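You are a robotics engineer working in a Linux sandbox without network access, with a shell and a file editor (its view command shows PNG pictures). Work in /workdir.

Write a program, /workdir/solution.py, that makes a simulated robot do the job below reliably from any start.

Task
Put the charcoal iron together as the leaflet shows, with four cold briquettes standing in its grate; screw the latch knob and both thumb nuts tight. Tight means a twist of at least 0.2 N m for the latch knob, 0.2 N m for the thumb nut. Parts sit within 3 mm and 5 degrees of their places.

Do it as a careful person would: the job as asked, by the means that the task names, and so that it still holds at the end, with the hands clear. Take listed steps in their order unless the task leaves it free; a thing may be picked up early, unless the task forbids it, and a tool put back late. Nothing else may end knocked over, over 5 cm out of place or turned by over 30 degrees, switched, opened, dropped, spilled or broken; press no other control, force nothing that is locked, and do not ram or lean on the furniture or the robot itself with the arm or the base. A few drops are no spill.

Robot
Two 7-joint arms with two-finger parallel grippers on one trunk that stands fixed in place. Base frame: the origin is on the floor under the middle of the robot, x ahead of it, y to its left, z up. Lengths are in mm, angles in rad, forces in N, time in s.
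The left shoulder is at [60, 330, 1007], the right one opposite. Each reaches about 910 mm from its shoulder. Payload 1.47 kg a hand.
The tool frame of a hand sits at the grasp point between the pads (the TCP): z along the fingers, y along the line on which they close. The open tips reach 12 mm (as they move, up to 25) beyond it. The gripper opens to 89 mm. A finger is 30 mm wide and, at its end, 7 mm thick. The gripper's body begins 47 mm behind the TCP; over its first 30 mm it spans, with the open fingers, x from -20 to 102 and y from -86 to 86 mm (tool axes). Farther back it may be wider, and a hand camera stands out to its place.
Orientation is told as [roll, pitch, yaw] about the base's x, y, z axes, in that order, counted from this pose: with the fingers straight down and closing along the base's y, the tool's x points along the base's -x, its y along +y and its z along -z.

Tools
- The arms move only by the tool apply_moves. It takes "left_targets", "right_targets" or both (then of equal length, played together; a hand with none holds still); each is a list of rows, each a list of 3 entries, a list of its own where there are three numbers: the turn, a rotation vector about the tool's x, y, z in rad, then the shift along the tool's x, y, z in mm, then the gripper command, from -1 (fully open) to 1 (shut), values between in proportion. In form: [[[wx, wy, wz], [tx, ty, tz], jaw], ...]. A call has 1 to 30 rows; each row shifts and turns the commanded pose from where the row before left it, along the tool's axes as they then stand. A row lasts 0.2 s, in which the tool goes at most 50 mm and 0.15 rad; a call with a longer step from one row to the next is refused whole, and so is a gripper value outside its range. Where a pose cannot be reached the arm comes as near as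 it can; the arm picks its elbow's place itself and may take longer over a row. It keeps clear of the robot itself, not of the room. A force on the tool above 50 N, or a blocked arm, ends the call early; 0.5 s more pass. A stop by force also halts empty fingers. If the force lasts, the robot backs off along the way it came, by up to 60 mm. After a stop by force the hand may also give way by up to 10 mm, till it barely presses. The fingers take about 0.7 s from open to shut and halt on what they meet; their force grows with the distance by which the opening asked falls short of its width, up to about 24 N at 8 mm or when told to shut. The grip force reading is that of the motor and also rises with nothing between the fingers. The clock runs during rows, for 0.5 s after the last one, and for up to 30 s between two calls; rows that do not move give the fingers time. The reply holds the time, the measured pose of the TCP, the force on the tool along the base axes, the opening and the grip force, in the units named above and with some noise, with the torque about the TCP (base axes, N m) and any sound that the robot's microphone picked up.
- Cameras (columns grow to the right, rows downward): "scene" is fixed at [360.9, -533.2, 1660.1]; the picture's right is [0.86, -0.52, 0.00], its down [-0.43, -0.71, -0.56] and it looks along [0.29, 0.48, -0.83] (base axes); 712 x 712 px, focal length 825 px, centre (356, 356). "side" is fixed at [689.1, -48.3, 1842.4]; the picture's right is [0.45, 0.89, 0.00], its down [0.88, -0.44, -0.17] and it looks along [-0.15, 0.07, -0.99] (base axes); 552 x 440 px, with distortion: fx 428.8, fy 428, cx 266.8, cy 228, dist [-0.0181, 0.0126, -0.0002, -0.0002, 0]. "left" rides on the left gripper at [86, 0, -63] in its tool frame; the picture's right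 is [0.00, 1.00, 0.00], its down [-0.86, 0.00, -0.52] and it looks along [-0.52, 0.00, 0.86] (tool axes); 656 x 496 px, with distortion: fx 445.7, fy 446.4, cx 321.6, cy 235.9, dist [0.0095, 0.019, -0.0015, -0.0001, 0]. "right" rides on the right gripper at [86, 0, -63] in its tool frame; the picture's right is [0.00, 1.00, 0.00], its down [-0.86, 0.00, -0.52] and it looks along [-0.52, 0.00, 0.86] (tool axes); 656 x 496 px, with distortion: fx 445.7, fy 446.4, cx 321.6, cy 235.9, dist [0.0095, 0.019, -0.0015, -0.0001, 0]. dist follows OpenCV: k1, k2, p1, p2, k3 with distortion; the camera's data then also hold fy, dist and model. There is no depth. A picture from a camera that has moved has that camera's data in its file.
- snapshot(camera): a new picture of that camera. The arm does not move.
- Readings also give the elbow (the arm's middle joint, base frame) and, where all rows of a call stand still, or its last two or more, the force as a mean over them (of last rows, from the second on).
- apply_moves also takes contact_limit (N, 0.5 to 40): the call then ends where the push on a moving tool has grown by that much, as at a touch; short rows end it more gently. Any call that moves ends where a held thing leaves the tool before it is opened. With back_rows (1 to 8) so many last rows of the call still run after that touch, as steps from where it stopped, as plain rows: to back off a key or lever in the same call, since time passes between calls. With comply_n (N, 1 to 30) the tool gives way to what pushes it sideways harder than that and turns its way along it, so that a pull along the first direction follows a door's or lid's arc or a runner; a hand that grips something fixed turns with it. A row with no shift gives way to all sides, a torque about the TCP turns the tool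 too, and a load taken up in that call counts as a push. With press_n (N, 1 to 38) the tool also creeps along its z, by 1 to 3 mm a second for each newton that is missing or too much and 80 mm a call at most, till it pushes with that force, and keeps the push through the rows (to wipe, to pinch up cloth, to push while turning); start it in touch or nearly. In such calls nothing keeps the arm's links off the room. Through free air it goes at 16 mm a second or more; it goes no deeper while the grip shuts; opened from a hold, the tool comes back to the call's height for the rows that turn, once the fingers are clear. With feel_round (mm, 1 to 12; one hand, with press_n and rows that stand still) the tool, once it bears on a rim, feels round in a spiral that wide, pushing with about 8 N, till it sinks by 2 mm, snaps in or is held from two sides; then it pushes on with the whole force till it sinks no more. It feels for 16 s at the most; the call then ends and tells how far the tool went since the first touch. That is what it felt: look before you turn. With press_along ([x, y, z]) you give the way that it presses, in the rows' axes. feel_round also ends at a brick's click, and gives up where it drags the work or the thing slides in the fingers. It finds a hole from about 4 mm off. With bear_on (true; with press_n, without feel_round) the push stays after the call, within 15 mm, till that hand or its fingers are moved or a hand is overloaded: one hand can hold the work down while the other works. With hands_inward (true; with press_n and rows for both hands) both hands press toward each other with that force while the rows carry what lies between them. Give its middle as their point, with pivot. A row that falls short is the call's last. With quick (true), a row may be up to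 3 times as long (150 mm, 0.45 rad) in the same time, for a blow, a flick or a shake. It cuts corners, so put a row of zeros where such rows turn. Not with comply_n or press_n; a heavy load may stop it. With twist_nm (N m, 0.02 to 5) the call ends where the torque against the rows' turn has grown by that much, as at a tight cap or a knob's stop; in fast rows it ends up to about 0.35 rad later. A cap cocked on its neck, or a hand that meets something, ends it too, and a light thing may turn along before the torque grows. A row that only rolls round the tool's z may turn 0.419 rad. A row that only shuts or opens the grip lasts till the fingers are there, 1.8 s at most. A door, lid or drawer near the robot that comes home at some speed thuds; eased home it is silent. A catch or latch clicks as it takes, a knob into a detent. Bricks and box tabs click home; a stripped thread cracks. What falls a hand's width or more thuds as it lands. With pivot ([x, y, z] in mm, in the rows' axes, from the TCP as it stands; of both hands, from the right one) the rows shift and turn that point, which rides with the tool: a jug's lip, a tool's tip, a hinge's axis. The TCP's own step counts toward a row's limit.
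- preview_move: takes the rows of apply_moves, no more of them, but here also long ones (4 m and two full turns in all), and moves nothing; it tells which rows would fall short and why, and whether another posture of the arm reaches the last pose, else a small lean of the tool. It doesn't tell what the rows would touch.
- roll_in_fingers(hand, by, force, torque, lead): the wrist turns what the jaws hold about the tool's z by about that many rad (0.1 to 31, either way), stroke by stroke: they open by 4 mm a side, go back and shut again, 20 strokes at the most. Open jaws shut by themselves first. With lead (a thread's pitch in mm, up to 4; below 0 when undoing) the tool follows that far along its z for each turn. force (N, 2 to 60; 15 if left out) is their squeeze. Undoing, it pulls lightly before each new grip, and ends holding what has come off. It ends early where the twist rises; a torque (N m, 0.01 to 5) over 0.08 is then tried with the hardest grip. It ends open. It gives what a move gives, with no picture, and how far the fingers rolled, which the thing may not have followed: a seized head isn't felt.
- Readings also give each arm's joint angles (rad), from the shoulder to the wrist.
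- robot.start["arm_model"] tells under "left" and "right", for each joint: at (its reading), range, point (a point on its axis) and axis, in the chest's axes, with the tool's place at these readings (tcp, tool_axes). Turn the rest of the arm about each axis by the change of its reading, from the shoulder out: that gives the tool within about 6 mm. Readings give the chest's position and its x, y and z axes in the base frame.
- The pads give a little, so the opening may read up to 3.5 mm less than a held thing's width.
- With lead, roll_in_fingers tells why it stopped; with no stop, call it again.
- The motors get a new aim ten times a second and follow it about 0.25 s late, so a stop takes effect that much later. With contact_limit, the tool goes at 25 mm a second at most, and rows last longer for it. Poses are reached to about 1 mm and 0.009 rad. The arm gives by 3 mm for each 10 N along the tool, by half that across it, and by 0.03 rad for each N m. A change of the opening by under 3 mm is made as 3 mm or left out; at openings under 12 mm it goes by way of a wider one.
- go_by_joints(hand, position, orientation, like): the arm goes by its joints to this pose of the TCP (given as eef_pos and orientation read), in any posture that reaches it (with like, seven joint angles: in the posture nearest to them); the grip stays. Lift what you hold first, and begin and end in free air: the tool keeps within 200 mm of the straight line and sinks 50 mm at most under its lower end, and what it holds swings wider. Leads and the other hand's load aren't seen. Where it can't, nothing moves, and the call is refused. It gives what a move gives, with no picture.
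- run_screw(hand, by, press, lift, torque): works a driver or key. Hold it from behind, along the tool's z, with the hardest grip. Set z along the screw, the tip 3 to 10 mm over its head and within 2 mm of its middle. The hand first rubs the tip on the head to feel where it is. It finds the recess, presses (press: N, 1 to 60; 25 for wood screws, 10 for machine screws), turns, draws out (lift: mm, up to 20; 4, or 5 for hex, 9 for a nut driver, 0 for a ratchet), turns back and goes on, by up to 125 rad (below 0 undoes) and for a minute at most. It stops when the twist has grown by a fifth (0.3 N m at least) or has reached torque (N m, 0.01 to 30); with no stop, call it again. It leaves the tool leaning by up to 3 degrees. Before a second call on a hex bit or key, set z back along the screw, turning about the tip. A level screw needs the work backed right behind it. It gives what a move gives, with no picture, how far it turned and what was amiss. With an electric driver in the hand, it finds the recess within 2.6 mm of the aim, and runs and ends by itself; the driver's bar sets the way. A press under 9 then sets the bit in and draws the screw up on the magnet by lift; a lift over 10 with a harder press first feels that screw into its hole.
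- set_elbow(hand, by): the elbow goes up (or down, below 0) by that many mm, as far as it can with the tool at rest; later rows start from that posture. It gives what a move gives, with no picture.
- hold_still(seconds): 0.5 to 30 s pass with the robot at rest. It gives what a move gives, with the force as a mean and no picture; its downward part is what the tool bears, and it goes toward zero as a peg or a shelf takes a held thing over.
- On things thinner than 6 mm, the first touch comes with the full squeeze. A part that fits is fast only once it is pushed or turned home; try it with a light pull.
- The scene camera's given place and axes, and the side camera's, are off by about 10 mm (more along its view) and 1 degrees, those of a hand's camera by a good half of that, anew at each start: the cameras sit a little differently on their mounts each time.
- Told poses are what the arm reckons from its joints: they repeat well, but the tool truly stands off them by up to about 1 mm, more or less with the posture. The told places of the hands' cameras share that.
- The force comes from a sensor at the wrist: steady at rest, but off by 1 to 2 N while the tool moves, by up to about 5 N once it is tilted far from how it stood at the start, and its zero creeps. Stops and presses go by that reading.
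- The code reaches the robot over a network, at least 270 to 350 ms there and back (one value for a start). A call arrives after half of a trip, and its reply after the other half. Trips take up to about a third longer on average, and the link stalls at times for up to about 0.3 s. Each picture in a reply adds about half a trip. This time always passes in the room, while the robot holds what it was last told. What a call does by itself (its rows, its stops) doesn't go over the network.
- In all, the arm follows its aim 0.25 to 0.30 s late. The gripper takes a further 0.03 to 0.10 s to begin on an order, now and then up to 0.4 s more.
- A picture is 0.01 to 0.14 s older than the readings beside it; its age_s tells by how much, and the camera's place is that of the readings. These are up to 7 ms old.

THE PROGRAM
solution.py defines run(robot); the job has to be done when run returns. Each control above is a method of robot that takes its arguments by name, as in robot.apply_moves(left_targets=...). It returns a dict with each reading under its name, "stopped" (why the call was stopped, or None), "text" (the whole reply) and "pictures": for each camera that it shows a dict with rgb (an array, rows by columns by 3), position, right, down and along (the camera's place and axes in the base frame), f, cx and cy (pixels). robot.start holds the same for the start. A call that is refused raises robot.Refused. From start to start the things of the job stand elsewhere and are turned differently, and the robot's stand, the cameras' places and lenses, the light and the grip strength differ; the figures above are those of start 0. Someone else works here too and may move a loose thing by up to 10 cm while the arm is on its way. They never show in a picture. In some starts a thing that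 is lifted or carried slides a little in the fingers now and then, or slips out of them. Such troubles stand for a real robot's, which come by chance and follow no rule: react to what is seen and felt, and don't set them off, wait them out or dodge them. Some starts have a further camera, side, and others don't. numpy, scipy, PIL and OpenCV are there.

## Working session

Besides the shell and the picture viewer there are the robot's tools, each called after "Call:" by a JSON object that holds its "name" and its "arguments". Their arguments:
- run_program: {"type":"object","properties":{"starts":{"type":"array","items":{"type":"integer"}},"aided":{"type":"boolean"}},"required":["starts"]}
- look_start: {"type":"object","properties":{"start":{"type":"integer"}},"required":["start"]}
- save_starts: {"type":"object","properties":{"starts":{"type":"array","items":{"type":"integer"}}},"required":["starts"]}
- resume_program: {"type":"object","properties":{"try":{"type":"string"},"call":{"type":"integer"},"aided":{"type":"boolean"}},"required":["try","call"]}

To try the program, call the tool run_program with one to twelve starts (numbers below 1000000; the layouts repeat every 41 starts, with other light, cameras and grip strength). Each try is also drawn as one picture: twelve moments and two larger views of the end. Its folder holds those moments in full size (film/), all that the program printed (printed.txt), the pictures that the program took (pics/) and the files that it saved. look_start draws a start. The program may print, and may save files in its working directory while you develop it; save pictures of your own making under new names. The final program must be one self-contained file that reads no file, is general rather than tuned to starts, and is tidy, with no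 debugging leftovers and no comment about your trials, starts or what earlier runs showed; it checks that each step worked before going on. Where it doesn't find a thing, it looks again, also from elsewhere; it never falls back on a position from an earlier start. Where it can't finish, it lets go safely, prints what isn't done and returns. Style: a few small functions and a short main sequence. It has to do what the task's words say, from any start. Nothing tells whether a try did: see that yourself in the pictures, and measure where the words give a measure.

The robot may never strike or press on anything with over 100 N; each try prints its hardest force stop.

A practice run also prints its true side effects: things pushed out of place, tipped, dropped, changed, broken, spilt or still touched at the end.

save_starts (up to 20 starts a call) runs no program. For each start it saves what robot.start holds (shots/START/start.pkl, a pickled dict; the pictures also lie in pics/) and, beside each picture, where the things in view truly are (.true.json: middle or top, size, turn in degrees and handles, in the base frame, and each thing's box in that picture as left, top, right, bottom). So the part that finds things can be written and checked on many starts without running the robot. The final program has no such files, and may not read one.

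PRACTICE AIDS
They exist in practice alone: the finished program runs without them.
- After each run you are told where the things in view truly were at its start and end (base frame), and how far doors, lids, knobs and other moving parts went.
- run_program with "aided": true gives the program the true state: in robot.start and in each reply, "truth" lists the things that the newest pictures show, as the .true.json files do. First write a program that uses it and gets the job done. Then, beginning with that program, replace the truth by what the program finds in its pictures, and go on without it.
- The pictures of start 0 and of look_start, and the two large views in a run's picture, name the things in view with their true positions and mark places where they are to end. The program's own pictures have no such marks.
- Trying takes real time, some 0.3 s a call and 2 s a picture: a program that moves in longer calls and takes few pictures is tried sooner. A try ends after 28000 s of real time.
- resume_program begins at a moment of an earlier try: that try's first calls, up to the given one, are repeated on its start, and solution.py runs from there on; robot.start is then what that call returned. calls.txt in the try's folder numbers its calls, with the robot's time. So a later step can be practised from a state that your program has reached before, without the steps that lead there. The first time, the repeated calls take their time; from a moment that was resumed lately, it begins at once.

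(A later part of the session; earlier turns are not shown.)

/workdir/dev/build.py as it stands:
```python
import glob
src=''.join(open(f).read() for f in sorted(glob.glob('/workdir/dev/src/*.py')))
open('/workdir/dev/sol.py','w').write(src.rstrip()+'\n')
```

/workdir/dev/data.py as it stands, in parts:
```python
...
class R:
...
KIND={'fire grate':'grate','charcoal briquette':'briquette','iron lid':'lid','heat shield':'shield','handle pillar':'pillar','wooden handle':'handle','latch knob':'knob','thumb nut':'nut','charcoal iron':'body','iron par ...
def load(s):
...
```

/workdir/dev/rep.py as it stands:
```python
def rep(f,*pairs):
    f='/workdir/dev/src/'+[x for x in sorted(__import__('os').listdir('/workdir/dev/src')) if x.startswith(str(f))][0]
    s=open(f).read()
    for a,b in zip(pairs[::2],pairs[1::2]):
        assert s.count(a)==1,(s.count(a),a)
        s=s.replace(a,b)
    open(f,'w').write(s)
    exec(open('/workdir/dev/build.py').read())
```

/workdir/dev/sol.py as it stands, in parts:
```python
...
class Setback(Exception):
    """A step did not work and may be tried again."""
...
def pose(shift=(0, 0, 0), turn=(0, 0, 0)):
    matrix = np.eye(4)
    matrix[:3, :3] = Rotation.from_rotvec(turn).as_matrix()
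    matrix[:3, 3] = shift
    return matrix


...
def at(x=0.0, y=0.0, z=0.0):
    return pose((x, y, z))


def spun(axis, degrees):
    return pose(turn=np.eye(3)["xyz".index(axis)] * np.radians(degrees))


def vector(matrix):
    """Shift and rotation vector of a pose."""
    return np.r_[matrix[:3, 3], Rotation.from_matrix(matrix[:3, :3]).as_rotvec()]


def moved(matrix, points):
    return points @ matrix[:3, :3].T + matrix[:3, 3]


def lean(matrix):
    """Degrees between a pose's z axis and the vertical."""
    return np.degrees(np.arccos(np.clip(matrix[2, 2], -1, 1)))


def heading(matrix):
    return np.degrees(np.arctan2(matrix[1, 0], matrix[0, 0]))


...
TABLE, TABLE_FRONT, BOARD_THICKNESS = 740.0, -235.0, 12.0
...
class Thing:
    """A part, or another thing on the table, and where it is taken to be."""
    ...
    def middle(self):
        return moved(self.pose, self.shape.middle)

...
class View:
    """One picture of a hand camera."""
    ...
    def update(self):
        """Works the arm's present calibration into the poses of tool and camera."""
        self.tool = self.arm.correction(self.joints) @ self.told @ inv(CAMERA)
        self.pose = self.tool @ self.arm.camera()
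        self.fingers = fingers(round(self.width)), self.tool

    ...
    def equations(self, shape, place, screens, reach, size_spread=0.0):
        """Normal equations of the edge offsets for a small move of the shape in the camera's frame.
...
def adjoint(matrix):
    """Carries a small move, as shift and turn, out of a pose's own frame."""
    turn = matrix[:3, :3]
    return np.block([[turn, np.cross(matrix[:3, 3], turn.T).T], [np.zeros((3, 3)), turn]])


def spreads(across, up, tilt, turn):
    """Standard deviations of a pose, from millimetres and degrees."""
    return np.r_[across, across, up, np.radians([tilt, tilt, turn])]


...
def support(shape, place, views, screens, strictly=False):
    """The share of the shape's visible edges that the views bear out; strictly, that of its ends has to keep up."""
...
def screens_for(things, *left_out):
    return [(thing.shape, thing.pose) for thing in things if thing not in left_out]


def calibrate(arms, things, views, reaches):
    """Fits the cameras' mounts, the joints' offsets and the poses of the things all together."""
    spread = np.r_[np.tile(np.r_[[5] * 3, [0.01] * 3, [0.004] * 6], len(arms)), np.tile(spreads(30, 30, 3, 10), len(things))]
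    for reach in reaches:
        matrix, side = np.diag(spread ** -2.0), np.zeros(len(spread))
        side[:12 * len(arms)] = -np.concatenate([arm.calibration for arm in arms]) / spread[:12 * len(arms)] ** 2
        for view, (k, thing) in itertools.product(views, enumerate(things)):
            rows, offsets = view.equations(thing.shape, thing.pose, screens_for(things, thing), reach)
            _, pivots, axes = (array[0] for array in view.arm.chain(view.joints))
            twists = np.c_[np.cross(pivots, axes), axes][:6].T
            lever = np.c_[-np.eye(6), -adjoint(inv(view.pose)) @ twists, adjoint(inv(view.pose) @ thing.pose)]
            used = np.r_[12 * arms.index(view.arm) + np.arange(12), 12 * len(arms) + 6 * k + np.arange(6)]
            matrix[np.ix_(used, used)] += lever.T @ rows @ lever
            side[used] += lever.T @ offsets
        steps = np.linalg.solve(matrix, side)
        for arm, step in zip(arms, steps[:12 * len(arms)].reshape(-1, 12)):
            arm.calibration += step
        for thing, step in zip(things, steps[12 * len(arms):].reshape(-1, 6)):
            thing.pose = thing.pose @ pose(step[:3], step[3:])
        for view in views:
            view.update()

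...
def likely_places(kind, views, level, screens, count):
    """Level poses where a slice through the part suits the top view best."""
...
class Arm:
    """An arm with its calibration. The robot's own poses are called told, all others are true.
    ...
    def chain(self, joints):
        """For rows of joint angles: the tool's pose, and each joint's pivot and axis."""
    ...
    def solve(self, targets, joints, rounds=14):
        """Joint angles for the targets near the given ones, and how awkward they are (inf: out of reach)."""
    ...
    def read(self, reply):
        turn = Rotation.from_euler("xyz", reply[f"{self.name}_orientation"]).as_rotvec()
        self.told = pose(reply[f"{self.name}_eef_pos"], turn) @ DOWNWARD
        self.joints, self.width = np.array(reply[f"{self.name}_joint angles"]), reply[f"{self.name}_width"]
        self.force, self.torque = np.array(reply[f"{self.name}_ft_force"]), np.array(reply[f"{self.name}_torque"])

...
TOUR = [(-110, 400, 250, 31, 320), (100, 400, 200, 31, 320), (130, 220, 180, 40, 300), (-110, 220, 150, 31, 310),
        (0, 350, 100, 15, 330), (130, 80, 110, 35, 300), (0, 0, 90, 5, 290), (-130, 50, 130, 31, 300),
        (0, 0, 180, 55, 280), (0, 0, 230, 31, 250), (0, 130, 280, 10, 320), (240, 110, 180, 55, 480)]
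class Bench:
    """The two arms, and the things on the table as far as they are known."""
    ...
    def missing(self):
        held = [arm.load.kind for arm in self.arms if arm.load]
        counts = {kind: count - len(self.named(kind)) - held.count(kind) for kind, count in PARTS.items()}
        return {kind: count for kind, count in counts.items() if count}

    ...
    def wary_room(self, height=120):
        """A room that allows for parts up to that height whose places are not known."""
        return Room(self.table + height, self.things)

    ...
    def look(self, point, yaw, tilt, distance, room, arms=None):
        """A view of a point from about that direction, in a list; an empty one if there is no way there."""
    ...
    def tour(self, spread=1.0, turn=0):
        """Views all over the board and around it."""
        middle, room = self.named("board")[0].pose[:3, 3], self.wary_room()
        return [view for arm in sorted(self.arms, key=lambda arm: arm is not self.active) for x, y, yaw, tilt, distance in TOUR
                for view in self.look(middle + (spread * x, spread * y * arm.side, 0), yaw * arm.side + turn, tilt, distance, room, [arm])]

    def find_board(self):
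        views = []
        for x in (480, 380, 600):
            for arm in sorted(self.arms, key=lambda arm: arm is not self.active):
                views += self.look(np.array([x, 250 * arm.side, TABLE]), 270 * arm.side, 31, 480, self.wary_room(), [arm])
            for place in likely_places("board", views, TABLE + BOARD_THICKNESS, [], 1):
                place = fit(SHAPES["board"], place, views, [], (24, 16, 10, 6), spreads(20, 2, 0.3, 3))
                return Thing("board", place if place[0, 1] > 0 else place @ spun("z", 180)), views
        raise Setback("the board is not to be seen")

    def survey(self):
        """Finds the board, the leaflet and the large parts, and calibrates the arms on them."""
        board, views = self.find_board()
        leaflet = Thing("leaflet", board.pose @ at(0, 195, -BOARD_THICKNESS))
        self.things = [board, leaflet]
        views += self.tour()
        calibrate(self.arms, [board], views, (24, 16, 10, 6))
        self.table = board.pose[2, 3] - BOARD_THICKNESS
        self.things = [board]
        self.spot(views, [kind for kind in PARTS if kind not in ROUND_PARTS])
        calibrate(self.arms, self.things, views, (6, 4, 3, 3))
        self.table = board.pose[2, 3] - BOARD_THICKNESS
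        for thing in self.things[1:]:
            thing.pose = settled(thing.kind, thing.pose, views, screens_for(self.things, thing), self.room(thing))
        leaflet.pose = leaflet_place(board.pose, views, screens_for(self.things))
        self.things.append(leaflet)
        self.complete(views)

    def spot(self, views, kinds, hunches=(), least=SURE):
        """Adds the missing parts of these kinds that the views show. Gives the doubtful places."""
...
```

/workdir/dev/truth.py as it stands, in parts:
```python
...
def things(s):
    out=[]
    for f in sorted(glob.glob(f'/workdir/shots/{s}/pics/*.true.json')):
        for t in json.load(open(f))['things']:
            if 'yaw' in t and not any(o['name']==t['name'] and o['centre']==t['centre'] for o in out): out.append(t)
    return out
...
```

```bash
cd /workdir/dev; cat > c1.py <<'E'
"offline: survey calibration on the views of a wrapped run"
import sys,time
from data import *
import sol
def surveyviews(run):
    D=pickle.load(open(f'/workdir/runs/{run}/views.pkl','rb'));r=R();r.start=D['start']
    files=sorted((f for f in glob.glob(f'/workdir/runs/{run}/pics/*.png') if not f.split('/')[-1].startswith('000')),key=lambda f:int(f.split('/')[-1].split('_')[0]))
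    files=files[len(files)-len(D['views']):]
    arms={n:Arm(r,n) for n in('left','right')};views=[]
    for d,f in zip(D['views'],files):
        if d['cal'].any(): break
        a=arms[d['name']];a.joints,a.width=d['joints'],d['width'];pic=dict(d['pic'],rgb=cv2.imread(f)[...,::-1].copy());v=View(a,pic);v.d=d
        v.rgb=cv2.undistort(pic['rgb'],np.c_[np.r_[np.diag(v.focal),[[0,0]]],[*v.centre,1]],np.array(pic['dist'],float));views.append(v)
    T={}
    for v in views:
        for t in v.d['truth']: T.setdefault(KIND.get(t['name']),{})[tuple(t['centre'])]=t
    return arms,views,{k:list(x.values()) for k,x in T.items()}
def show(b,T,tag):
    out=[]
    for t in b.things:
        if t.kind in('body','lid','grate','shield','handle','board') and t.kind in T:
            m=t.pose[:3,3] if t.kind=='board' else t.middle();o=min(T[t.kind],key=lambda x:norm(x['centre']-m));out.append(f"{t.kind[:3]}{(m-o['centre']).round(1)}")
    print(' ',tag,*out,flush=True)
def survey(run,verbose=True):
    arms,views,T=surveyviews(run)
    b=Bench.__new__(Bench);b.arms=list(arms.values());b.active=b.arms[0];b.things=[];b.table=TABLE;b.begun=False
    it=iter(views);b.look=lambda *a:[next(it)];b.tour=lambda *a:list(it) if not a else print('  TOUR') or [];b.look_around=lambda p,*a:print('  around',p,b.missing()) or []
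    c0=sol.calibrate
    def cal(arms,things,*a):
        if verbose: show(b,T,'before')
        c0(arms,things,*a)
        if verbose: show(b,T,'after ');print('   ',*[a.calibration*np.r_[1,1,1,[1000]*9] for a in arms])
    sol.calibrate=cal
    try: b.survey()
    except Setback as e: print(e)
    sol.calibrate=c0
    show(b,T,'end   ')
    return b,views,T
if __name__=='__main__':
    np.set_printoptions(precision=1)
    for run in sys.argv[1:]:
        print(run);t0=time.time();survey(run);print(time.time()-t0)
E
python3 c1.py 039_start217 039_start220
```

```text
039_start217
  before boa[-5.7  6.3  0.2]
  after  boa[-3.5 -2.2 -4.7]
    [  4.5  -0.7   1.2 -10.6  -2.1   5.3   4.5   2.1   2.    2.6  -0.2  -1.1] [-4.1 10.3 -6.6  1.3 -4.2 -3.9 -7.2  5.1  0.1  5.7  0.6  1.1]
  before boa[-3.5 -2.2 -4.7] lid[-4.9 -2.7 -4.5] gra[-2.2 -1.9 -2. ] shi[-5.  -2.6 -5.6] han[-4.9 -3.9 -5.2]
  after  boa[-0.8 -0.5 -1.9] lid[-0.7 -1.1 -2.2] gra[-0.9 -0.8 -0.9] shi[-0.9 -0.6 -1.6] han[-0.7 -0.9 -1.5]
    [  4.8  -0.6   0.2 -10.2  -2.8   5.3   1.2  -0.5   0.2   2.4   0.1  -1. ] [-2.6 10.  -6.6  1.4 -8.  -2.3 -1.3  2.5  1.1  0.7 -0.1  0.4]
  end    boa[-0.8 -0.5 -1.9] lid[-0.9 -1.2 -1.7] gra[-0.8 -0.8 -0.9] shi[-0.9 -0.7 -1.6] han[-0.9 -0.7 -1.7] bod[-0.8 -0.5 -1.2]
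43.510852336883545
039_start220
  before boa[6.3 1.8 1.3]
  after  boa[ 0.1 -0.  -0.5]
    [ -3.8   3.9   3.  -18.4  -4.   -2.9   0.5  -0.3   0.6   0.5  -0.6  -0.3] [ 8.3 -1.5 -3.4  9.2 -4.  -7.2 -0.  -0.6  0.3  0.7  0.2  0. ]
  before boa[ 0.1 -0.  -0.5] bod[0.1 0.  0.1] lid[ 0.2 -0.8 -0.5] gra[0.1 0.1 1. ] shi[0.2 0.2 0.7] han[ 0.2 -0.3 -0.4]
  after  boa[ 0.1 -0.  -0.3] bod[0.1 0.1 0.6] lid[ 0.3 -0.8 -0.3] gra[-0.   0.2  0.7] shi[0.3 0.  0.8] han[ 0.5 -0.2 -0.1]
    [ -4.    3.9   3.1 -18.6  -3.7  -2.1   0.5  -0.5   0.2   0.2  -0.2   0.3] [ 8.4 -1.5 -3.5  9.  -4.  -7.4  0.5 -1.  -0.4  0.7  0.2  0.2]
  end    boa[ 0.1 -0.  -0.3] bod[0.1 0.1 0.4] lid[ 0.1 -0.9 -0.3] gra[-0.   0.2  0.7] shi[0.2 0.1 0.8] han[ 0.3 -0.2 -0.1]
34.589765787124634
```

```bash
cd /workdir/dev; cat > c2.py <<'E'
"offline: convergence of the calibration"
from c1 import *
np.set_printoptions(precision=1)
LARGE=[k for k in PARTS if k not in ROUND_PARTS]
def worst(b,T):
    out=[]
    for t in b.things:
        if t.kind in('body','lid','shield','handle','board') and t.kind in T:
            m=t.pose[:3,3] if t.kind=='board' else t.middle();o=min(T[t.kind],key=lambda x:norm(x['centre']-m));out.append(m-o['centre'])
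    return np.array(out)
def cams(views): return np.array([moved(v.pose,np.array([0,0,300.])) for v in views])
for run in sys.argv[1:]:
  try:
    arms,views,T=surveyviews(run)
  except Exception as e: print(run,'--',e);continue
  if len(views)<20: print(run,'few');continue
  b=Bench.__new__(Bench);b.arms=list(arms.values());b.active=b.arms[0];b.things=[];b.table=TABLE;b.begun=False
  it=iter(views);b.look=lambda *a:[next(it)]
  board,_=b.find_board();b.things=[board];views=views[:26]
  steps=[];c=cams(views)
  for reach in (32,24,24,16,16,10,10,6,6,6):
      calibrate(b.arms,[board],views,(reach,));c2=cams(views);steps.append(norm(c2-c,axis=1).max());c=c2
  e1=worst(b,T)[0]
  b.table=board.pose[2,3]-BOARD_THICKNESS;b.spot(views,LARGE);miss=[k for k in b.missing() if k in LARGE];s2=[]
  for reach in (6,4,4,3,3,3):
      calibrate(b.arms,b.things,views,(reach,));c2=cams(views);s2.append(norm(c2-c,axis=1).max());c=c2
  w=worst(b,T)
  print(run,np.array(steps),e1,miss,np.array(s2),'mean',w.mean(0),'mount',*[round(norm(a.calibration[:3])) for a in b.arms],flush=True)
E
ls -d ../runs/0{26,27,29,30,31,32,38,39}_* | xargs -n1 basename > /tmp/runs.txt; wc -l /tmp/runs.txt
(timeout 560 python3 c2.py 039_start217 $(grep 039 /tmp/runs.txt | grep -v 217) $(grep 032 /tmp/runs.txt) $(grep 038 /tmp/runs.txt) > /tmp/c2a.txt 2>&1 &) ; timeout 560 python3 c2.py $(grep '031\|027\|030' /tmp/runs.txt) > /tmp/c2b.txt 2>&1; cat /tmp/c2a.txt /tmp/c2b.txt
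```

```text
70 /tmp/runs.txt
039_start217 [21.3  5.5  3.3  3.2  2.8  2.2  1.   0.3  0.2  0.1] [-0.5 -0.2 -0.9] [] [1.1 0.2 0.1 0.  0.  0. ] mean [ 0.2 -0.3  0.3] mount 5 13
039_start207 [10.6  2.7  1.1  0.7  0.3  0.4  0.   0.2  0.1  0. ] [-0.7 -0.4 -0.6] [] [0.7 0.2 0.1 0.  0.  0. ] mean [-0.4 -0.7  0.4] mount 6 13
039_start208 [9.2 9.5 1.7 0.7 0.2 0.4 0.1 0.2 0.  0. ] [-0.3  0.5 -0.9] [] [0.6 0.2 0.1 0.1 0.  0. ] mean [0.1 0.2 0.1] mount 11 10
039_start211 [5.9 3.  0.9 0.6 0.1 0.4 0.1 0.1 0.  0. ] [-0.6  0.8 -0.2] [] [0.8 0.1 0.  0.  0.  0.1] mean [-0.3  0.4  0.2] mount 5 4
039_start213 [11.2 11.   2.6  0.6  0.2  0.4  0.   0.1  0.   0. ] [-0.3  0.4 -1. ] [] [0.7 0.1 0.  0.1 0.  0. ] mean [-0.2 -0.1 -0.3] mount 19 6
039_start214 [11.6  2.2  0.7  0.2  0.   0.2  0.   0.2  0.   0. ] [-0.3 -0.8 -0.6] [] [0.6 0.1 0.  0.1 0.  0. ] mean [ 0.  -0.9  0.3] mount 8 9
039_start219 [14.7  5.2  1.5  0.4  0.1  0.2  0.   0.2  0.   0. ] [ 0.1  0.4 -0.7] [] [0.5 0.2 0.1 0.1 0.1 0. ] mean [0.6 0.6 0.4] mount 4 13
039_start220 [10.9  4.1  3.3  3.   1.   0.3  0.1  0.1  0.   0. ] [-0.3  0.3 -0.8] [] [1.  0.2 0.1 0.1 0.  0. ] mean [ 0.2 -0.1  0.2] mount 6 9
039_start221 [15.9  5.   1.2  0.4  0.   0.2  0.1  0.1  0.   0. ] [-0.3  0.4 -0.7] [] [1.1 0.3 0.1 0.  0.  0. ] mean [ 0.2 -0.1  0.3] mount 5 15
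039_start232 [11.1  2.4  3.4  2.6  1.1  0.4  0.1  0.1  0.1  0. ] [-0.8  0.7 -0.3] [] [0.7 0.2 0.1 0.1 0.  0. ] mean [-0.4  0.6  0.2] mount 8 5
032_start124 [8.4 2.7 1.  0.7 0.2 0.3 0.1 0.2 0.1 0. ] [-0.  -0.1 -0.1] [] [0.5 0.2 0.  0.1 0.  0. ] mean [ 0.3 -0.1  0.7] mount 5 6
027_start10 [7.4 4.  1.5 0.8 0.3 0.2 0.1 0.2 0.1 0. ] [-1.2  0.3 -1.3] [] [0.9 0.2 0.1 0.1 0.1 0.1] mean [-0.5  0.2 -0.1] mount 6 5
027_start11 [10.8  2.   0.5  1.   0.3  0.2  0.   0.2  0.   0. ] [-0.8  0.  -0.5] [] [0.5 0.2 0.1 0.1 0.  0. ] mean [-0.2 -0.2  0.5] mount 10 5
027_start12 [10.4  2.2  0.6  0.8  0.1  0.2  0.1  0.1  0.   0. ] [-0.2  0.4 -0.9] [] [0.3 0.1 0.  0.  0.  0. ] mean [ 0.   0.2 -0.1] mount 3 8
027_start14 [12.2  3.6  1.   0.9  0.6  0.2  0.1  0.2  0.   0. ] [-0.5  0.3 -0.8] [] [0.4 0.1 0.  0.  0.  0. ] mean [-0.3  0.1 -0.2] mount 4 11
027_start15 [7.2 4.1 1.5 0.5 0.2 0.3 0.1 0.2 0.  0. ] [-0.6  1.  -0.6] [] [0.9 0.2 0.1 0.1 0.  0. ] mean [0.  0.5 0.2] mount 6 6
027_start16 [9.6 7.7 6.9 1.3 0.4 0.3 0.1 0.1 0.1 0. ] [-0.7  0.1 -0.4] [] [0.5 0.2 0.1 0.  0.  0. ] mean [-0.3 -0.  -0.1] mount 3 15
027_start3 [9.  4.1 1.6 0.7 0.2 0.3 0.1 0.2 0.1 0. ] [-0.4 -0.1 -0.7] [] [0.5 0.1 0.  0.1 0.  0. ] mean [-0.2 -0.2  0.1] mount 3 3
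027_start4 [12.3  6.4  2.   1.5  0.7  0.3  0.1  0.1  0.1  0. ] [-0.4  0.5 -0.9] [] [0.9 0.2 0.1 0.1 0.  0. ] mean [ 0.2 -0.2 -0.1] mount 7 18
027_start6 [8.3 2.6 0.5 0.4 0.1 0.3 0.1 0.2 0.  0. ] [-0.5  0.6 -0.4] [] [0.6 0.1 0.1 0.1 0.  0. ] mean [0.  0.3 0.2] mount 3 6
027_start8 [9.5 6.8 2.8 0.5 0.1 0.1 0.1 0.2 0.1 0. ] [-0.   0.2 -0.9] [] [0.8 0.1 0.1 0.1 0.  0. ] mean [ 0.2 -0.2  0. ] mount 6 14
030_start100 [6.9 3.6 1.1 0.9 0.2 0.6 0.1 0.3 0.1 0. ] [-0.6  0.3 -0.7] [] [0.7 0.2 0.1 0.  0.  0. ] mean [-0.1  0.3  0.2] mount 2 6
030_start102 [13.5  4.3  2.3  1.1  0.9  0.5  0.1  0.4  0.1  0. ] [-0.3 -0.  -0.4] [] [0.6 0.2 0.1 0.  0.  0. ] mean [ 0.1 -0.1 -0.1] mount 6 9
```

```bash
cd /workdir/dev; python3 - <<'E'
from rep import rep
old=open('src/3_vision.py').read()
old=old[old.index('def calibrate('):]
new='''def adjust(arms, things, views, reach):
    """One step of fitting the cameras' mounts, the joints' offsets and the poses of the things all together."""
    spread = np.r_[np.tile(np.r_[[5] * 3, [0.01] * 3, [0.004] * 6], len(arms)), np.tile(spreads(30, 30, 3, 10), len(things))]
    matrix, side = np.diag(spread ** -2.0), np.zeros(len(spread))
    side[:12 * len(arms)] = -np.concatenate([arm.calibration for arm in arms]) / spread[:12 * len(arms)] ** 2
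    for view, (k, thing) in itertools.product(views, enumerate(things)):
        rows, offsets = view.equations(thing.shape, thing.pose, screens_for(things, thing), reach)
        _, pivots, axes = (array[0] for array in view.arm.chain(view.joints))
        twists = np.c_[np.cross(pivots, axes), axes][:6].T
        lever = np.c_[-np.eye(6), -adjoint(inv(view.pose)) @ twists, adjoint(inv(view.pose) @ thing.pose)]
        used = np.r_[12 * arms.index(view.arm) + np.arange(12), 12 * len(arms) + 6 * k + np.arange(6)]
        matrix[np.ix_(used, used)] += lever.T @ rows @ lever
        side[used] += lever.T @ offsets
    steps = np.linalg.solve(matrix, side)
    for arm, step in zip(arms, steps[:12 * len(arms)].reshape(-1, 12)):
        arm.calibration += step
    for thing, step in zip(things, steps[12 * len(arms):].reshape(-1, 6)):
        thing.pose = thing.pose @ pose(step[:3], step[3:])
    for view in views:
        view.update()


def calibrate(arms, things, views, reaches):
    """Adjusts at each reach until the points that the views look at come to rest."""
    for reach in reaches:
        for _ in range(10):
            before = np.array([view.pose @ (0, 0, 300, 1) for view in views])
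            adjust(arms, things, views, reach)
            if norm([view.pose @ (0, 0, 300, 1) for view in views] - before, axis=1).max() < reach / 25:
                break
'''
rep(3,old,new)
rep(7,"calibrate(self.arms, [board], views, (24, 16, 10, 6))","calibrate(self.arms, [board], views, (32, 20, 12, 6))","calibrate(self.arms, self.things, views, (6, 4, 3, 3))","calibrate(self.arms, self.things, views, (6, 4, 3))")
E
cat > c3.py <<'E'
"offline: basin of the calibration, with the told camera pose pushed further off"
from c1 import *
import sol
np.set_printoptions(precision=1)
def cams(views): return np.array([moved(v.pose,np.array([0,0,300.])) for v in views])
rng=np.random.default_rng(int(sys.argv[1]));N=[0];a0=sol.adjust
def adj(*a): N[0]+=1;a0(*a)
sol.adjust=adj
for run in sys.argv[2:]:
  arms,views,T=surveyviews(run);views=views[:26];out=[];ref=None
  for k in range(4):
    for n,a in arms.items():
        a.calibration=np.zeros(12)
        if k: a.calibration[:6]=true[n][:6]+rng.normal(0,1,6)*(7,7,7,.014,.014,.014)
    start={n:a.calibration.copy() for n,a in arms.items()}
    for v in views: v.update()
    b=Bench.__new__(Bench);b.arms=list(arms.values());b.active=b.arms[0];b.things=[];b.table=TABLE;b.begun=False
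    it=iter(views);b.look=lambda *a:[next(it)];N[0]=0;c0=cams(views);t0=time.time()
    board,_=b.find_board();calibrate(b.arms,[board],views,(32,20,12,6))
    if not k: true={n:a.calibration.copy() for n,a in arms.items()};ref=cams(views)
    out.append(f"[{norm(c0-ref,axis=1).max():.0f}->{norm(cams(views)-ref,axis=1).max():.1f} n{N[0]} {time.time()-t0:.0f}s]")
  print(run,*out,flush=True)
E
(timeout 500 python3 c3.py 1 039_start217 039_start220 039_start232 039_start213 027_start16 027_start4 039_start208 039_start221 > /tmp/c3a.txt 2>&1 &) ; timeout 500 python3 c3.py 2 $(grep '031' /tmp/runs.txt) > /tmp/c3b.txt 2>&1; sleep 5; cat /tmp/c3a.txt /tmp/c3b.txt
```

```text
039_start217 [13->0.0 n12 2s] [14->0.0 n11 2s] [8->0.0 n10 2s] [25->45.2 n40 3s]
039_start220 [12->0.0 n9 2s] [15->0.0 n9 2s] [13->0.1 n9 2s] [15->0.1 n10 2s]
039_start232 [10->0.0 n9 2s] [11->0.1 n8 2s] [12->0.0 n11 2s] [11->0.0 n9 2s]
039_start213 [18->0.0 n9 2s] [13->0.0 n10 2s] [31->0.0 n16 2s] [17->0.0 n10 2s]
027_start16 [17->0.0 n7 1s] [9->0.0 n7 1s] [16->0.1 n13 2s] [15->0.0 n7 2s]
027_start4 [18->0.0 n8 2s] [15->0.1 n9 2s] [20->0.1 n11 2s] [16->0.1 n9 2s]
039_start208 [15->0.0 n10 2s] [10->0.0 n10 2s] [13->0.0 n12 2s] [13->0.0 n12 2s]
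039_start221 [16->0.0 n7 2s] [9->0.0 n7 2s] [23->0.0 n10 2s] [17->0.0 n8 2s]
031_start101 [11->0.0 n9 2s] [12->0.0 n12 2s] [10->0.0 n8 2s] [24->0.1 n9 2s]
031_start103 [6->0.0 n8 2s] [15->0.0 n13 2s] [21->0.0 n17 2s] [21->0.0 n13 2s]
031_start108 [13->0.0 n9 2s] [14->0.0 n11 2s] [10->0.0 n11 2s] [12->0.0 n10 2s]
031_start112 [15->0.0 n9 2s] [17->0.0 n10 2s] [12->0.0 n7 1s] [20->0.0 n10 2s]
031_start83 [14->0.0 n9 2s] [14->0.1 n9 1s] [16->0.1 n9 2s] [15->0.1 n8 2s]
031_start86 [18->0.0 n10 2s] [13->0.0 n10 2s] [19->0.0 n15 2s] [19->0.0 n9 2s]
031_start89 [6->0.0 n6 1s] [18->0.0 n9 2s] [25->0.0 n10 2s] [19->0.0 n8 2s]
031_start92 [5->0.0 n7 2s] [6->0.1 n8 2s] [10->0.0 n9 2s] [18->0.0 n9 2s]
031_start93 [5->0.0 n9 2s] [14->0.0 n8 2s] [20->0.1 n15 2s] [20->0.0 n10 2s]
031_start99 [10->0.0 n6 2s] [17->0.0 n9 2s] [15->0.0 n7 2s] [20->32.2 n26 2s]
```

```bash
cd /workdir/dev; cat > c4.py <<'E'
"offline: basin of the calibration for several schedules"
from c1 import *
import sol
np.set_printoptions(precision=1)
def cams(views): return np.array([moved(v.pose,np.array([0,0,300.])) for v in views])
rng=np.random.default_rng(int(sys.argv[1]))
S=[(32,20,12,6),(24,16,10,6),(48,32,20,12,6)]
for run in sys.argv[2:]:
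  arms,views,T=surveyviews(run);views=views[:26];out=[];ref=None
  for k in range(7):
    start={n:np.r_[true[n][:6]+rng.normal(0,1,6)*(8,8,8,.016,.016,.016),np.zeros(6)] if k else np.zeros(12) for n in arms}
    res=[]
    for j,s in enumerate(S):
        for n,a in arms.items(): a.calibration=start[n].copy()
        for v in views: v.update()
        if not j:
            b=Bench.__new__(Bench);b.arms=list(arms.values());b.active=b.arms[0];b.things=[];b.table=TABLE;b.begun=False
            it=iter(views);b.look=lambda *a:[next(it)];c0=cams(views);p0=b.find_board()[0].pose
        board=Thing('board',p0);calibrate(b.arms,[board],views,s)
        if ref is None: true={n:a.calibration.copy() for n,a in arms.items()};ref=cams(views);pb=board.pose
        res.append((norm(cams(views)-ref,axis=1).max(),*[support(board.shape,board.pose,[v for v in views if v.arm is a],[]) for a in b.arms]))
    if not k: out.append(f'q{res[0][1]:.2f},{res[0][2]:.2f}')
    if max(r[0] for r in res)>1: out.append(f"\n    [{norm(c0-ref,axis=1).max():.0f} board{vector(inv(pb)@p0)*(1,1,1,57,57,57)} -> "+' '.join(f'{r[0]:.0f}(q{r[1]:.2f},{r[2]:.2f})' for r in res)+']')
  print(run,*out,flush=True)
E
(timeout 560 python3 c4.py 1 039_start217 039_start220 039_start232 039_start213 027_start16 027_start4 039_start208 039_start221 > /tmp/c3a.txt 2>&1 &) ; timeout 560 python3 c4.py 2 031_start99 $(grep '031' /tmp/runs.txt | head -7) > /tmp/c3b.txt 2>&1; sleep 15; cat /tmp/c3a.txt /tmp/c3b.txt
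```

```text
039_start217 q0.81,0.73 
    [29 board[-10.4 -21.4   2.4   0.   -0.4  -0.3] -> 36(q0.23,0.23) 38(q0.21,0.18) 51(q0.25,0.26)]
039_start220 q0.81,0.75 
    [36 board[-22.1  21.9   3.7   0.1   0.2  -1.3] -> 0(q0.81,0.75) 21(q0.32,0.73) 0(q0.81,0.75)]
039_start232 q0.76,0.70
039_start213 q0.82,0.78
027_start16 q0.92,0.76
027_start4 q0.77,0.74 
    [20 board[36.2  3.6  2.5  0.  -0.2 -0.2] -> 0(q0.77,0.74) 2(q0.64,0.57) 0(q0.77,0.74)]
039_start208 q0.82,0.72
039_start221 q0.90,0.77 
    [23 board[ 26.  -15.4   3.4   0.3   0.7   0. ] -> 45(q0.47,0.21) 41(q0.22,0.24) 0(q0.90,0.77)]
031_start99 q0.93,0.61 
    [23 board[-263.  -259.2    1.4    0.2    0.1  -88.6] -> 23(q0.39,0.27) 23(q0.38,0.27) 31(q0.36,0.25)]
031_start101 q0.80,0.73
031_start103 q0.85,0.66 
    [21 board[-25.3 -11.6   0.8  -0.1  -0.1  -1.8] -> 64(q0.81,0.24) 44(q0.85,0.17) 0(q0.85,0.66)]
031_start108 q0.86,0.73 
    [29 board[-27.9  18.3   3.9   0.2   0.4  -2.2] -> 44(q0.37,0.72) 49(q0.33,0.53) 0(q0.86,0.73)]
031_start112 q0.80,0.72
031_start83 q0.76,0.67
031_start86 q0.81,0.75 
    [23 board[ -0.1 -19.2   2.5   0.   -0.1   1.5] -> 11(q0.42,0.75) 37(q0.27,0.72) 0(q0.81,0.75)] 
    [25 board[ 6.3 10.3  2.6  0.  -0.1  3.2] -> 0(q0.81,0.75) 23(q0.80,0.35) 0(q0.81,0.75)]
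031_start89 q0.86,0.77 
    [21 board[11.  -8.9  1.8  0.1 -0.2 -2.7] -> 15(q0.85,0.39) 0(q0.86,0.77) 0(q0.86,0.77)]
```

```bash
cd /workdir/dev; grep -n "def adjust\|def calibrate\|calibrate(" sol.py; python3 - <<'E'
from rep import rep
src=open('src/7_bench.py').read()
old=src[src.index('    def find_board(self):'):src.index('        self.table = board.pose[2, 3] - BOARD_THICKNESS\n        self.things = [board]\n')]
new='''    def place_board(self, views):
        """Finds the board and calibrates the arms on it, from several first guesses. Tells whether the views bear that out."""
        rated, places = [], likely_places("board", views, TABLE + BOARD_THICKNESS, [], 3)
        for place, reaches in itertools.product(places, ((48, 32, 20, 12, 6), (24, 16, 10, 6))):
            board = Thing("board", place if place[0, 1] > 0 else place @ spun("z", 180))
            set_calibrations(self.arms, np.zeros((2, 12)), views)
            calibrate(self.arms, [board], views, reaches)
            qualities = [support(board.shape, board.pose, [view for view in views if view.arm is arm], []) for arm in self.arms]
            rated.append((min(qualities), board, [arm.calibration for arm in self.arms]))
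        if not rated:
            return False
        quality, board, calibrations = max(rated, key=lambda option: option[0])
        set_calibrations(self.arms, calibrations, views)
        self.things = [board, Thing("leaflet", board.pose @ at(0, 195, -BOARD_THICKNESS))]
        return quality > 0.45

    def find_board(self):
        """Looks for the board from above, and then all over it. Gives the views."""
        views = []
        for x in (480, 380, 600):
            for arm in sorted(self.arms, key=lambda arm: arm is not self.active):
                views += self.look(np.array([x, 250 * arm.side, TABLE]), 270 * arm.side, 31, 480, self.wary_room(), [arm])
            if self.place_board(views):
                break
        for manner in ((1, 0), (0.8, -40)) if self.things else ():
            views += self.tour(*manner)
            if self.place_board(views):
                return views
        raise Setback("the board is not to be seen")

    def survey(self):
        """Finds the board, the leaflet and the parts, and calibrates the arms on them."""
        views = self.find_board()
        board, leaflet = self.things
'''
rep(7,old,new)
rep(3,'''    for arm, step in zip(arms, steps[:12 * len(arms)].reshape(-1, 12)):
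        arm.calibration += step
    for thing, step in zip(things, steps[12 * len(arms):].reshape(-1, 6)):
        thing.pose = thing.pose @ pose(step[:3], step[3:])
    for view in views:
        view.update()
''','''    set_calibrations(arms, steps[:12 * len(arms)].reshape(-1, 12) + [arm.calibration for arm in arms], views)
    for thing, step in zip(things, steps[12 * len(arms):].reshape(-1, 6)):
        thing.pose = thing.pose @ pose(step[:3], step[3:])
''','def adjust(','''def set_calibrations(arms, calibrations, views):
    for arm, calibration in zip(arms, calibrations):
        arm.calibration = calibration
    for view in views:
        view.update()


def adjust(''')
E
sed -n '/def place_board/,/def spot/p' sol.py
```

```text
547:def adjust(arms, things, views, reach):
569:def calibrate(arms, things, views, reaches):
1310:        calibrate(self.arms, [board], views, (32, 20, 12, 6))
1314:        calibrate(self.arms, self.things, views, (6, 4, 3))
    def place_board(self, views):
        """Finds the board and calibrates the arms on it, from several first guesses. Tells whether the views bear that out."""
        rated, places = [], likely_places("board", views, TABLE + BOARD_THICKNESS, [], 3)
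        for place, reaches in itertools.product(places, ((48, 32, 20, 12, 6), (24, 16, 10, 6))):
            board = Thing("board", place if place[0, 1] > 0 else place @ spun("z", 180))
            set_calibrations(self.arms, np.zeros((2, 12)), views)
            calibrate(self.arms, [board], views, reaches)
            qualities = [support(board.shape, board.pose, [view for view in views if view.arm is arm], []) for arm in self.arms]
            rated.append((min(qualities), board, [arm.calibration for arm in self.arms]))
        if not rated:
            return False
        quality, board, calibrations = max(rated, key=lambda option: option[0])
        set_calibrations(self.arms, calibrations, views)
        self.things = [board, Thing("leaflet", board.pose @ at(0, 195, -BOARD_THICKNESS))]
        return quality > 0.45

    def find_board(self):
        """Looks for the board from above, and then all over it. Gives the views."""
        views = []
        for x in (480, 380, 600):
            for arm in sorted(self.arms, key=lambda arm: arm is not self.active):
                views += self.look(np.array([x, 250 * arm.side, TABLE]), 270 * arm.side, 31, 480, self.wary_room(), [arm])
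            if self.place_board(views):
                break
        for manner in ((1, 0), (0.8, -40)) if self.things else ():
            views += self.tour(*manner)
            if self.place_board(views):
                return views
        raise Setback("the board is not to be seen")

    def survey(self):
        """Finds the board, the leaflet and the parts, and calibrates the arms on them."""
        views = self.find_board()
        board, leaflet = self.things
        self.table = board.pose[2, 3] - BOARD_THICKNESS
        self.things = [board]
        self.spot(views, [kind for kind in PARTS if kind not in ROUND_PARTS])
        calibrate(self.arms, self.things, views, (6, 4, 3))
        self.table = board.pose[2, 3] - BOARD_THICKNESS
        for thing in self.things[1:]:
            thing.pose = settled(thing.kind, thing.pose, views, screens_for(self.things, thing), self.room(thing))
        leaflet.pose = leaflet_place(board.pose, views, screens_for(self.things))
        self.things.append(leaflet)
        self.complete(views)

    def spot(self, views, kinds, hunches=(), least=SURE):
```

```bash
cd /workdir/dev; cat > c5.py <<'E'
"offline: place_board on saved surveys, as they are and with the told camera pose pushed further off"
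from c1 import *
import sol
np.set_printoptions(precision=1)
def cams(views): return np.array([moved(v.pose,np.array([0,0,300.])) for v in views])
rng=np.random.default_rng(int(sys.argv[1]));K=int(sys.argv[2])
for run in sys.argv[3:]:
  arms,views,T=surveyviews(run)
  if len(views)<20: continue
  views=views[:26];out=[];told=[v.told for v in views];tb=T['board'][0]
  for k in range(K):
    off={n:pose(true[n][:3],true[n][3:6])@pose(*np.split(rng.normal(0,1,6)*(8,8,8,.016,.016,.016),2)) if k else np.eye(4) for n in arms}
    for v,t in zip(views,told): v.told=t@off[v.arm.name]
    b=Bench.__new__(Bench);b.arms=list(arms.values());b.things=[];set_calibrations(b.arms,np.zeros((2,12)),views);c0=cams(views);t0=time.time()
    q=lambda V:min(support(b.things[0].shape,b.things[0].pose,[v for v in V if v.arm is a],[]) for a in b.arms)
    ok1=b.place_board(views[:2]);e1=b.things[0].pose[:3,3]-tb['centre'];y1=heading(b.things[0].pose)-tb['yaw'];q1=q(views[:2])
    ok2=b.place_board(views);e2=b.things[0].pose[:3,3]-tb['centre']
    if not k: true={n:a.calibration.copy() for n,a in arms.items()};ref=cams(views)
    out.append(f"[{norm(c0-ref,axis=1).max():.0f}: {'' if ok1 else 'NO '}q{q1:.2f} {norm(e1):.0f}mm {y1:.0f}d, {'' if ok2 else 'NO '}q{q(views):.2f} {norm(e2):.1f}mm {time.time()-t0:.0f}s]")
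  print(run,*out,flush=True)
E
(timeout 570 python3 c5.py 1 4 039_start217 039_start220 039_start221 039_start232 039_start213 027_start16 027_start4 039_start208 > /tmp/c3a.txt 2>&1 &) ; timeout 570 python3 c5.py 2 4 031_start99 031_start103 031_start108 031_start86 031_start89 031_start101 031_start112 > /tmp/c3b.txt 2>&1; cat /tmp/c3a.txt /tmp/c3b.txt
```

```text
039_start217 [13: q0.67 13mm 0d, q0.73 1.1mm 8s] [15: q0.66 25mm -1d, q0.67 1.0mm 9s] [9: q0.66 17mm -0d, q0.69 1.1mm 8s] [29: q0.68 23mm -0d, q0.68 1.0mm 12s]
039_start220 [12: q0.77 12mm -0d, q0.75 0.9mm 8s] [18: q0.76 9mm 1d, q0.72 0.8mm 9s] [15: q0.77 12mm 0d, q0.72 1.1mm 9s] [17: q0.76 11mm 0d, q0.70 0.7mm 10s]
039_start221 [16: q0.77 5mm -0d, q0.77 0.9mm 7s] [12: q0.73 6mm 1d, q0.76 0.9mm 9s] [15: q0.72 4mm 0d, q0.71 0.8mm 11s] [13: q0.75 6mm 0d, q0.75 0.8mm 9s]
039_start232 [10: q0.67 8mm 0d, q0.70 1.1mm 10s] [15: q0.67 12mm -1d, q0.70 1.1mm 8s] [36: q0.67 30mm 0d, q0.68 1.1mm 11s] [19: q0.67 14mm 1d, q0.70 1.0mm 11s]
039_start213 [18: q0.79 9mm -0d, q0.78 1.1mm 9s] [10: q0.80 5mm -0d, q0.77 1.1mm 10s] [18: q0.79 8mm 0d, q0.76 0.9mm 10s] [17: q0.78 9mm -0d, q0.76 1.0mm 9s]
027_start16 [17: q0.73 6mm 1d, q0.76 0.8mm 9s] [17: q0.71 16mm 0d, q0.74 0.8mm 10s] [24: q0.69 11mm -0d, q0.73 0.8mm 12s] [17: q0.69 11mm 1d, q0.71 0.7mm 9s]
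027_start4 [18: q0.74 8mm 0d, q0.74 1.1mm 9s] [11: q0.77 6mm -0d, q0.73 1.1mm 8s] [15: q0.75 9mm 1d, q0.74 1.0mm 8s] [15: q0.74 13mm 0d, q0.70 1.2mm 10s]
031_start99 [10: q0.51 5mm -0d, q0.61 1.2mm 8s] [15: q0.49 5mm -0d, q0.59 1.3mm 8s] [11: q0.51 4mm 0d, q0.61 1.5mm 7s] [28: q0.50 22mm 1d, q0.60 1.6mm 9s]
031_start103 [6: q0.62 3mm 1d, q0.66 1.0mm 8s] [17: q0.62 15mm -1d, q0.65 1.0mm 10s] [24: q0.62 14mm 0d, q0.64 1.2mm 10s] [24: q0.63 10mm 1d, q0.65 1.3mm 8s]
031_start108 [13: q0.76 5mm -0d, q0.73 0.7mm 9s] [16: q0.76 12mm -1d, q0.70 0.6mm 9s] [11: q0.76 6mm 0d, q0.70 0.6mm 10s] [14: q0.73 10mm 0d, q0.72 0.5mm 11s]
031_start86 [18: q0.77 8mm -0d, q0.75 1.6mm 9s] [19: q0.76 9mm 0d, q0.72 1.3mm 11s] [13: q0.77 7mm 0d, q0.73 1.1mm 8s] [22: q0.77 15mm -0d, q0.73 1.3mm 12s]
031_start89 [6: q0.79 3mm -0d, q0.77 0.9mm 12s] [16: q0.78 10mm 0d, q0.76 0.9mm 11s] [17: q0.78 12mm 0d, q0.76 1.1mm 9s] [17: q0.78 12mm -0d, q0.73 0.9mm 8s]
031_start101 [11: q0.72 7mm 0d, q0.73 1.0mm 8s] [14: q0.71 10mm -1d, q0.73 1.1mm 9s] [21: q0.72 10mm 0d, q0.71 1.3mm 13s] [21: q0.71 11mm -1d, q0.74 0.9mm 10s]
031_start112 [15: q0.65 5mm -0d, q0.72 1.5mm 10s] [21: q0.62 22mm 1d, q0.70 1.6mm 11s] [28: q0.57 33mm 0d, q0.69 1.3mm 11s] [23: q0.64 4mm 0d, q0.70 1.6mm 10s]
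```

```bash
cd /workdir/dev; python3 - <<'E'
from rep import rep
rep(7,'from several first guesses. Tells whether the views bear that out."""','from several first guesses. Gives how well the views bear that out."""',
"        if not rated:\n            return False\n","        if not rated:\n            return 0\n",
"        return quality > 0.45\n","        return quality\n",
"            if self.place_board(views):\n                break\n        for manner in ((1, 0), (0.8, -40)) if self.things else ():\n            views += self.tour(*manner)\n            if self.place_board(views):\n",
"            if self.place_board(views) > 0.4:\n                break\n        for least, manner in ((0.45, (1, 0)), (0.3, (0.8, -40))) if self.things else ():\n            views += self.tour(*manner)\n            if self.place_board(views) > least:\n")
E
cat > c6.py <<'E'
"offline: whole survey on the saved views of wrapped runs"
from c1 import *
np.set_printoptions(precision=1)
for run in sys.argv[1:]:
    arms,views,T=surveyviews(run);t0=time.time()
    if len(views)<20: continue
    b=Bench.__new__(Bench);b.arms=list(arms.values());b.active=b.arms[0];b.things=[];b.table=TABLE;b.begun=False;notes=[]
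    it=iter(views);b.look=lambda *a:[next(it)];b.tour=lambda *a:list(it) or notes.append('TOUR') or [];b.look_around=lambda p,*a:notes.append(f'around{p}{b.missing()}') or []
    pb=b.place_board;Q=[]
    b.place_board=lambda v:Q.append(pb(v)) or Q[-1]
    try: b.survey()
    except Setback as e: notes.append(str(e))
    E=[]
    for t in b.things:
        if t.kind in('board','leaflet') or t.kind not in T: continue
        m=t.middle();o=min(T[t.kind],key=lambda x:norm(x['centre']-m));d=norm(o['centre']-m);E.append(m-o['centre'])
        if d>2.5 or abs(lean(t.pose)-o['tilt'])>4: notes.append(f"{t.kind} {d:.1f} {lean(t.pose):.0f}~{o['tilt']}")
    print(run,f'{time.time()-t0:.0f}s',*[f'{q:.2f}' for q in Q],len(b.things),np.median(E,0),*notes,flush=True)
E
nohup python3 c6.py $(awk 'NR%2==0' /tmp/runs.txt | tac) > /tmp/c6a.txt 2>&1 &
nohup python3 c6.py $(awk 'NR%2==1' /tmp/runs.txt | tac) > /tmp/c6b.txt 2>&1 &
sleep 570; cat /tmp/c6a.txt /tmp/c6b.txt
```

```text
039_start232 84s 0.67 0.70 16 [-0.6  0.8 -0.1]
039_start220 66s 0.77 0.75 16 [ 0.1 -0.1 -0.1]
039_start217 68s 0.67 0.73 16 [-0.2 -0.3  0.1]
039_start213 63s 0.79 0.78 16 [-0.2  0.  -0.9]
039_start208 66s 0.71 0.72 16 [ 0.   0.4 -0.5]
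038_start180 65s 0.80 0.77 16 [-0.1  0.3 -0.5]
038_start174 69s 0.74 0.75 16 [-0.3 -0.3 -0.3]
038_start168 68s 0.78 0.75 16 [-0.2 -0.   0.2]
039_start221 84s 0.77 0.77 16 [ 0.1 -0.  -0.3]
039_start219 66s 0.71 0.67 16 [ 0.4  0.4 -0.3]
039_start214 64s 0.65 0.66 16 [ 0.1 -0.7 -0.1]
039_start211 64s 0.74 0.72 16 [-0.5  0.5  0. ]
039_start207 66s 0.70 0.71 16 [-0.4 -0.7  0.2] nut 2.4 26~0
038_start177 66s 0.73 0.76 16 [-0.   0.1  0.1]
038_start170 70s 0.72 0.76 16 [-0.1  0.5  0.1]
038_start165 74s 0.67 0.69 16 [-0.4  0.2 -0.6]
```

```bash
cd /workdir; grep -n 'candidates nut' runs/039_start207/log.txt | cut -c1-200; grep -n -A12 'pick nut' runs/039_start207/log.txt | grep -v go_by | cut -c1-200 | head -50; echo; grep -n -B32 -A32 'the handle is not in its seat\|> recover' runs/039_start221/log.txt | grep -v 'go_by\|snap' | cut -c1-210
```

```text
77:[91 136s]  = candidates nut [(0.8, '[533.7  64.3 758.7]', 0), (0.72, '[ 321.7 -351.6  747.2]', 27)]
693:[552 1097s] > pick nut right cost1.8 w27 at[533.7  64.3 758.7] lean0 grasp[ 7.   0.  29.6] tilt-0
694-[553 1101s]  . apply r 2  p [ 534.2  -58.2 1064.5] w 38.0 F [ 0.   0.2 -0.5] Tz 0.0 G 0.1   
699-[559 1109s]  . snap right 99
700-[559 1109s]  = refit nut q0.67 moved [ 0.2 -0.3 -0. ] est[534.   64.  758.7] lean0.0 err[-0.  -1.  -0.3] tilt0
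701-[560 1111s]  . apply r 1  p [532.   72.1 852.3] w 38.0 F [ 0.2  0.2 -0.4] Tz 0.01 G 0.0   
702-[561 1115s]  . apply r 15 {'contact_limit': 6} p [531.5  71.4 780.9] w 38.0 F [ 0.   0.3 -0.5] Tz 0.01 G 0.1   
703-[562 1116s]  . apply r 2  p [531.7  71.5 781.4] w 27.9 F [ 0.   0.2 -0.1] Tz 0.01 G 27.9   
704-[563 1119s]  . apply r 7  p [532.1  71.6 862. ] w 27.9 F [ 0.   0.2 -1.1] Tz 0.0 G 28.0   
705-[563 1119s]  > check_load 
--
805:[642 1321s] > pick nut right cost2.8 w27 at[ 321.7 -351.6  747.2] lean27 grasp[ 7.   0.  32.1] tilt-0
808-[645 1330s]  . apply r 2  p [ 300.5 -479.5 1090.6] w 37.6 F [ 0.2  0.3 -0.5] Tz 0.0 G 0.1   
810-[648 1334s]  . snap right 107
811-[648 1334s]  = refit nut q0.31 moved [-0.  -0.1  0. ] est[ 321.7 -351.7  747.3] lean28.1 err[-2.3 -0.7  0.3] tilt0
812-[649 1335s]  . apply r 1  p [ 327.8 -351.5  813.2] w 37.6 F [ 0.1  0.5 -0.2] Tz 0.03 G 0.2   
813-[650 1338s]  . apply r 9 {'contact_limit': 6} p [ 327.2 -351.1  773.1] w 37.6 F [ 0.3  0.3 -0.2] Tz 0.02 G 0.1   
814-[651 1340s]  . apply r 2  p [ 327.1 -351.1  773.2] w 27.9 F [-0.6  0.2  2.6] Tz 0.05 G 27.6   
815-[652 1342s]  . apply r 5  p [ 326.7 -350.9  822.9] w 27.9 F [ 0.2  0.4 -0.9] Tz 0.02 G 27.6   
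816-[652 1342s]  > check_load 
817-[654 1343s]   . snap right 108

639-[506 973s]   . apply r 5  p [464.7 -21.5 964.7] w 36.4 F [0.4 0.2 1.4] Tz 0.0 G 0.1   
640-[506 973s] > sits 
641-[507 975s]  . apply r 2  p [464.6 -21.5 964.5] w 88.4 F [0.4 0.1 1.1] Tz 0.0 G 0.0   
644-[510 977s]  ? ELSEWHERE handle [358.0, -6.0, 763.0] 0 -105.0 172
648-[514 984s]  = refit lid q0.59 moved [ 0.3 -0.4  0.7] est[464.8 -50.4 871.6] lean0.1 err[-0.2 -1.4  0.6] tilt0 dyaw0.1
649-[514 984s]  = refit handle q0.13 moved [-2.2  0.4 -0.7] est[462.5 -19.3 896.9] lean1.8 err[104.5 -13.3 133.9] tilt0 dyaw16.7
650-[514 984s] < sits False
651-[514 984s] > sits 
657-[521 994s]  = refit lid q0.58 moved [ 0.3 -0.4  0.8] est[464.8 -50.5 871.7] lean0.1 err[-0.2 -1.5  0.7] tilt0 dyaw0.2
658-[521 994s]  = refit handle q0.11 moved [-0.9  0.8 -0.1] est[463.8 -18.9 897.5] lean1.5 err[105.8 -12.9 134.5] tilt0 dyaw15.7
659-[521 994s] < sits False
660-[521 994s] > search 
669-[532 1012s]  = candidates handle [(0.83, '[357.4  -6.4 762.7]', 0)]
670-[532 1012s] ==== STEP 10 handle try 1 real 1297
671:[532 1012s] > recover 
672-[533 1015s]  . apply r 5  p [ 416.1  -27.5 1187. ] w 88.4 F [0.3 0.  1.2] Tz 0.0 G 0.0   
673-[533 1015s] > check_iron 
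678-[539 1024s]  = refit lid q0.60 moved [0.  0.2 0.3] est[464.6 -49.9 871.2] lean0.2 err[-0.4 -0.9  0.2] tilt0 dyaw0.1
679-[539 1024s] > pick handle left cost5.6 w28 at[357.4  -6.4 762.7] lean0 grasp[-56.    0.   36.5] tilt-0
681-[541 1030s]  . apply l 2  p [ 300.   479.6 1089.8] w 39.2 F [ 0.6  1.  -0.2] Tz 0.01 G 0.1   
686-[546 1038s]  = refit handle q0.87 moved [0.  0.8 0. ] est[357.5  -5.6 762.7] lean0.0 err[-0.5  0.4 -0.3] tilt0 dyaw0.5
687-[547 1039s]  . apply l 1  p [343.2 -59.4 828.2] w 39.2 F [0.6 0.8 0. ] Tz 0.01 G 0.1   
688-[548 1042s]  . apply l 8 {'contact_limit': 6} p [343.4 -60.  788.2] w 39.2 F [0.9 0.9 0.2] Tz 0.02 G 0.0   
689-[549 1043s]  . apply l 2  p [343.3 -60.  788.2] w 28.0 F [0.5 1.  0.5] Tz 0.04 G 28.2   
690-[550 1046s]  . apply l 8  p [342.7 -59.6 876.7] w 28.0 F [ 0.6  0.4 -1.1] Tz 0.01 G 27.6   
691-[550 1046s]  > check_load 
693-[552 1047s]  < check_load slid[ 0.1 -0.2  0.2 -0.   0.5 -0.2] q0.73 est[357.8  -5.  851.5] lean0.6 err[-0.2  1.   0.5] tilt0 dyaw0.5
694-[552 1047s] > insert 
695-[552 1047s]  > carry 
700-[556 1056s]  > check_load 
702-[558 1058s]  < check_load slid[-0.1 -0.1 -0.3 -0.   0.1  0. ] q0.65 est[464.5 -19.2 947.3] lean0.1 err[ 0.5 -0.2  0.3] tilt1 dyaw-0.1
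703-[558 1058s]  = refit lid q0.53 moved [ 0.1 -0.   0. ] est[464.6 -50.1 870.9] lean0.0 err[-0.4 -1.1 -0.1] tilt0 dyaw0.0
```

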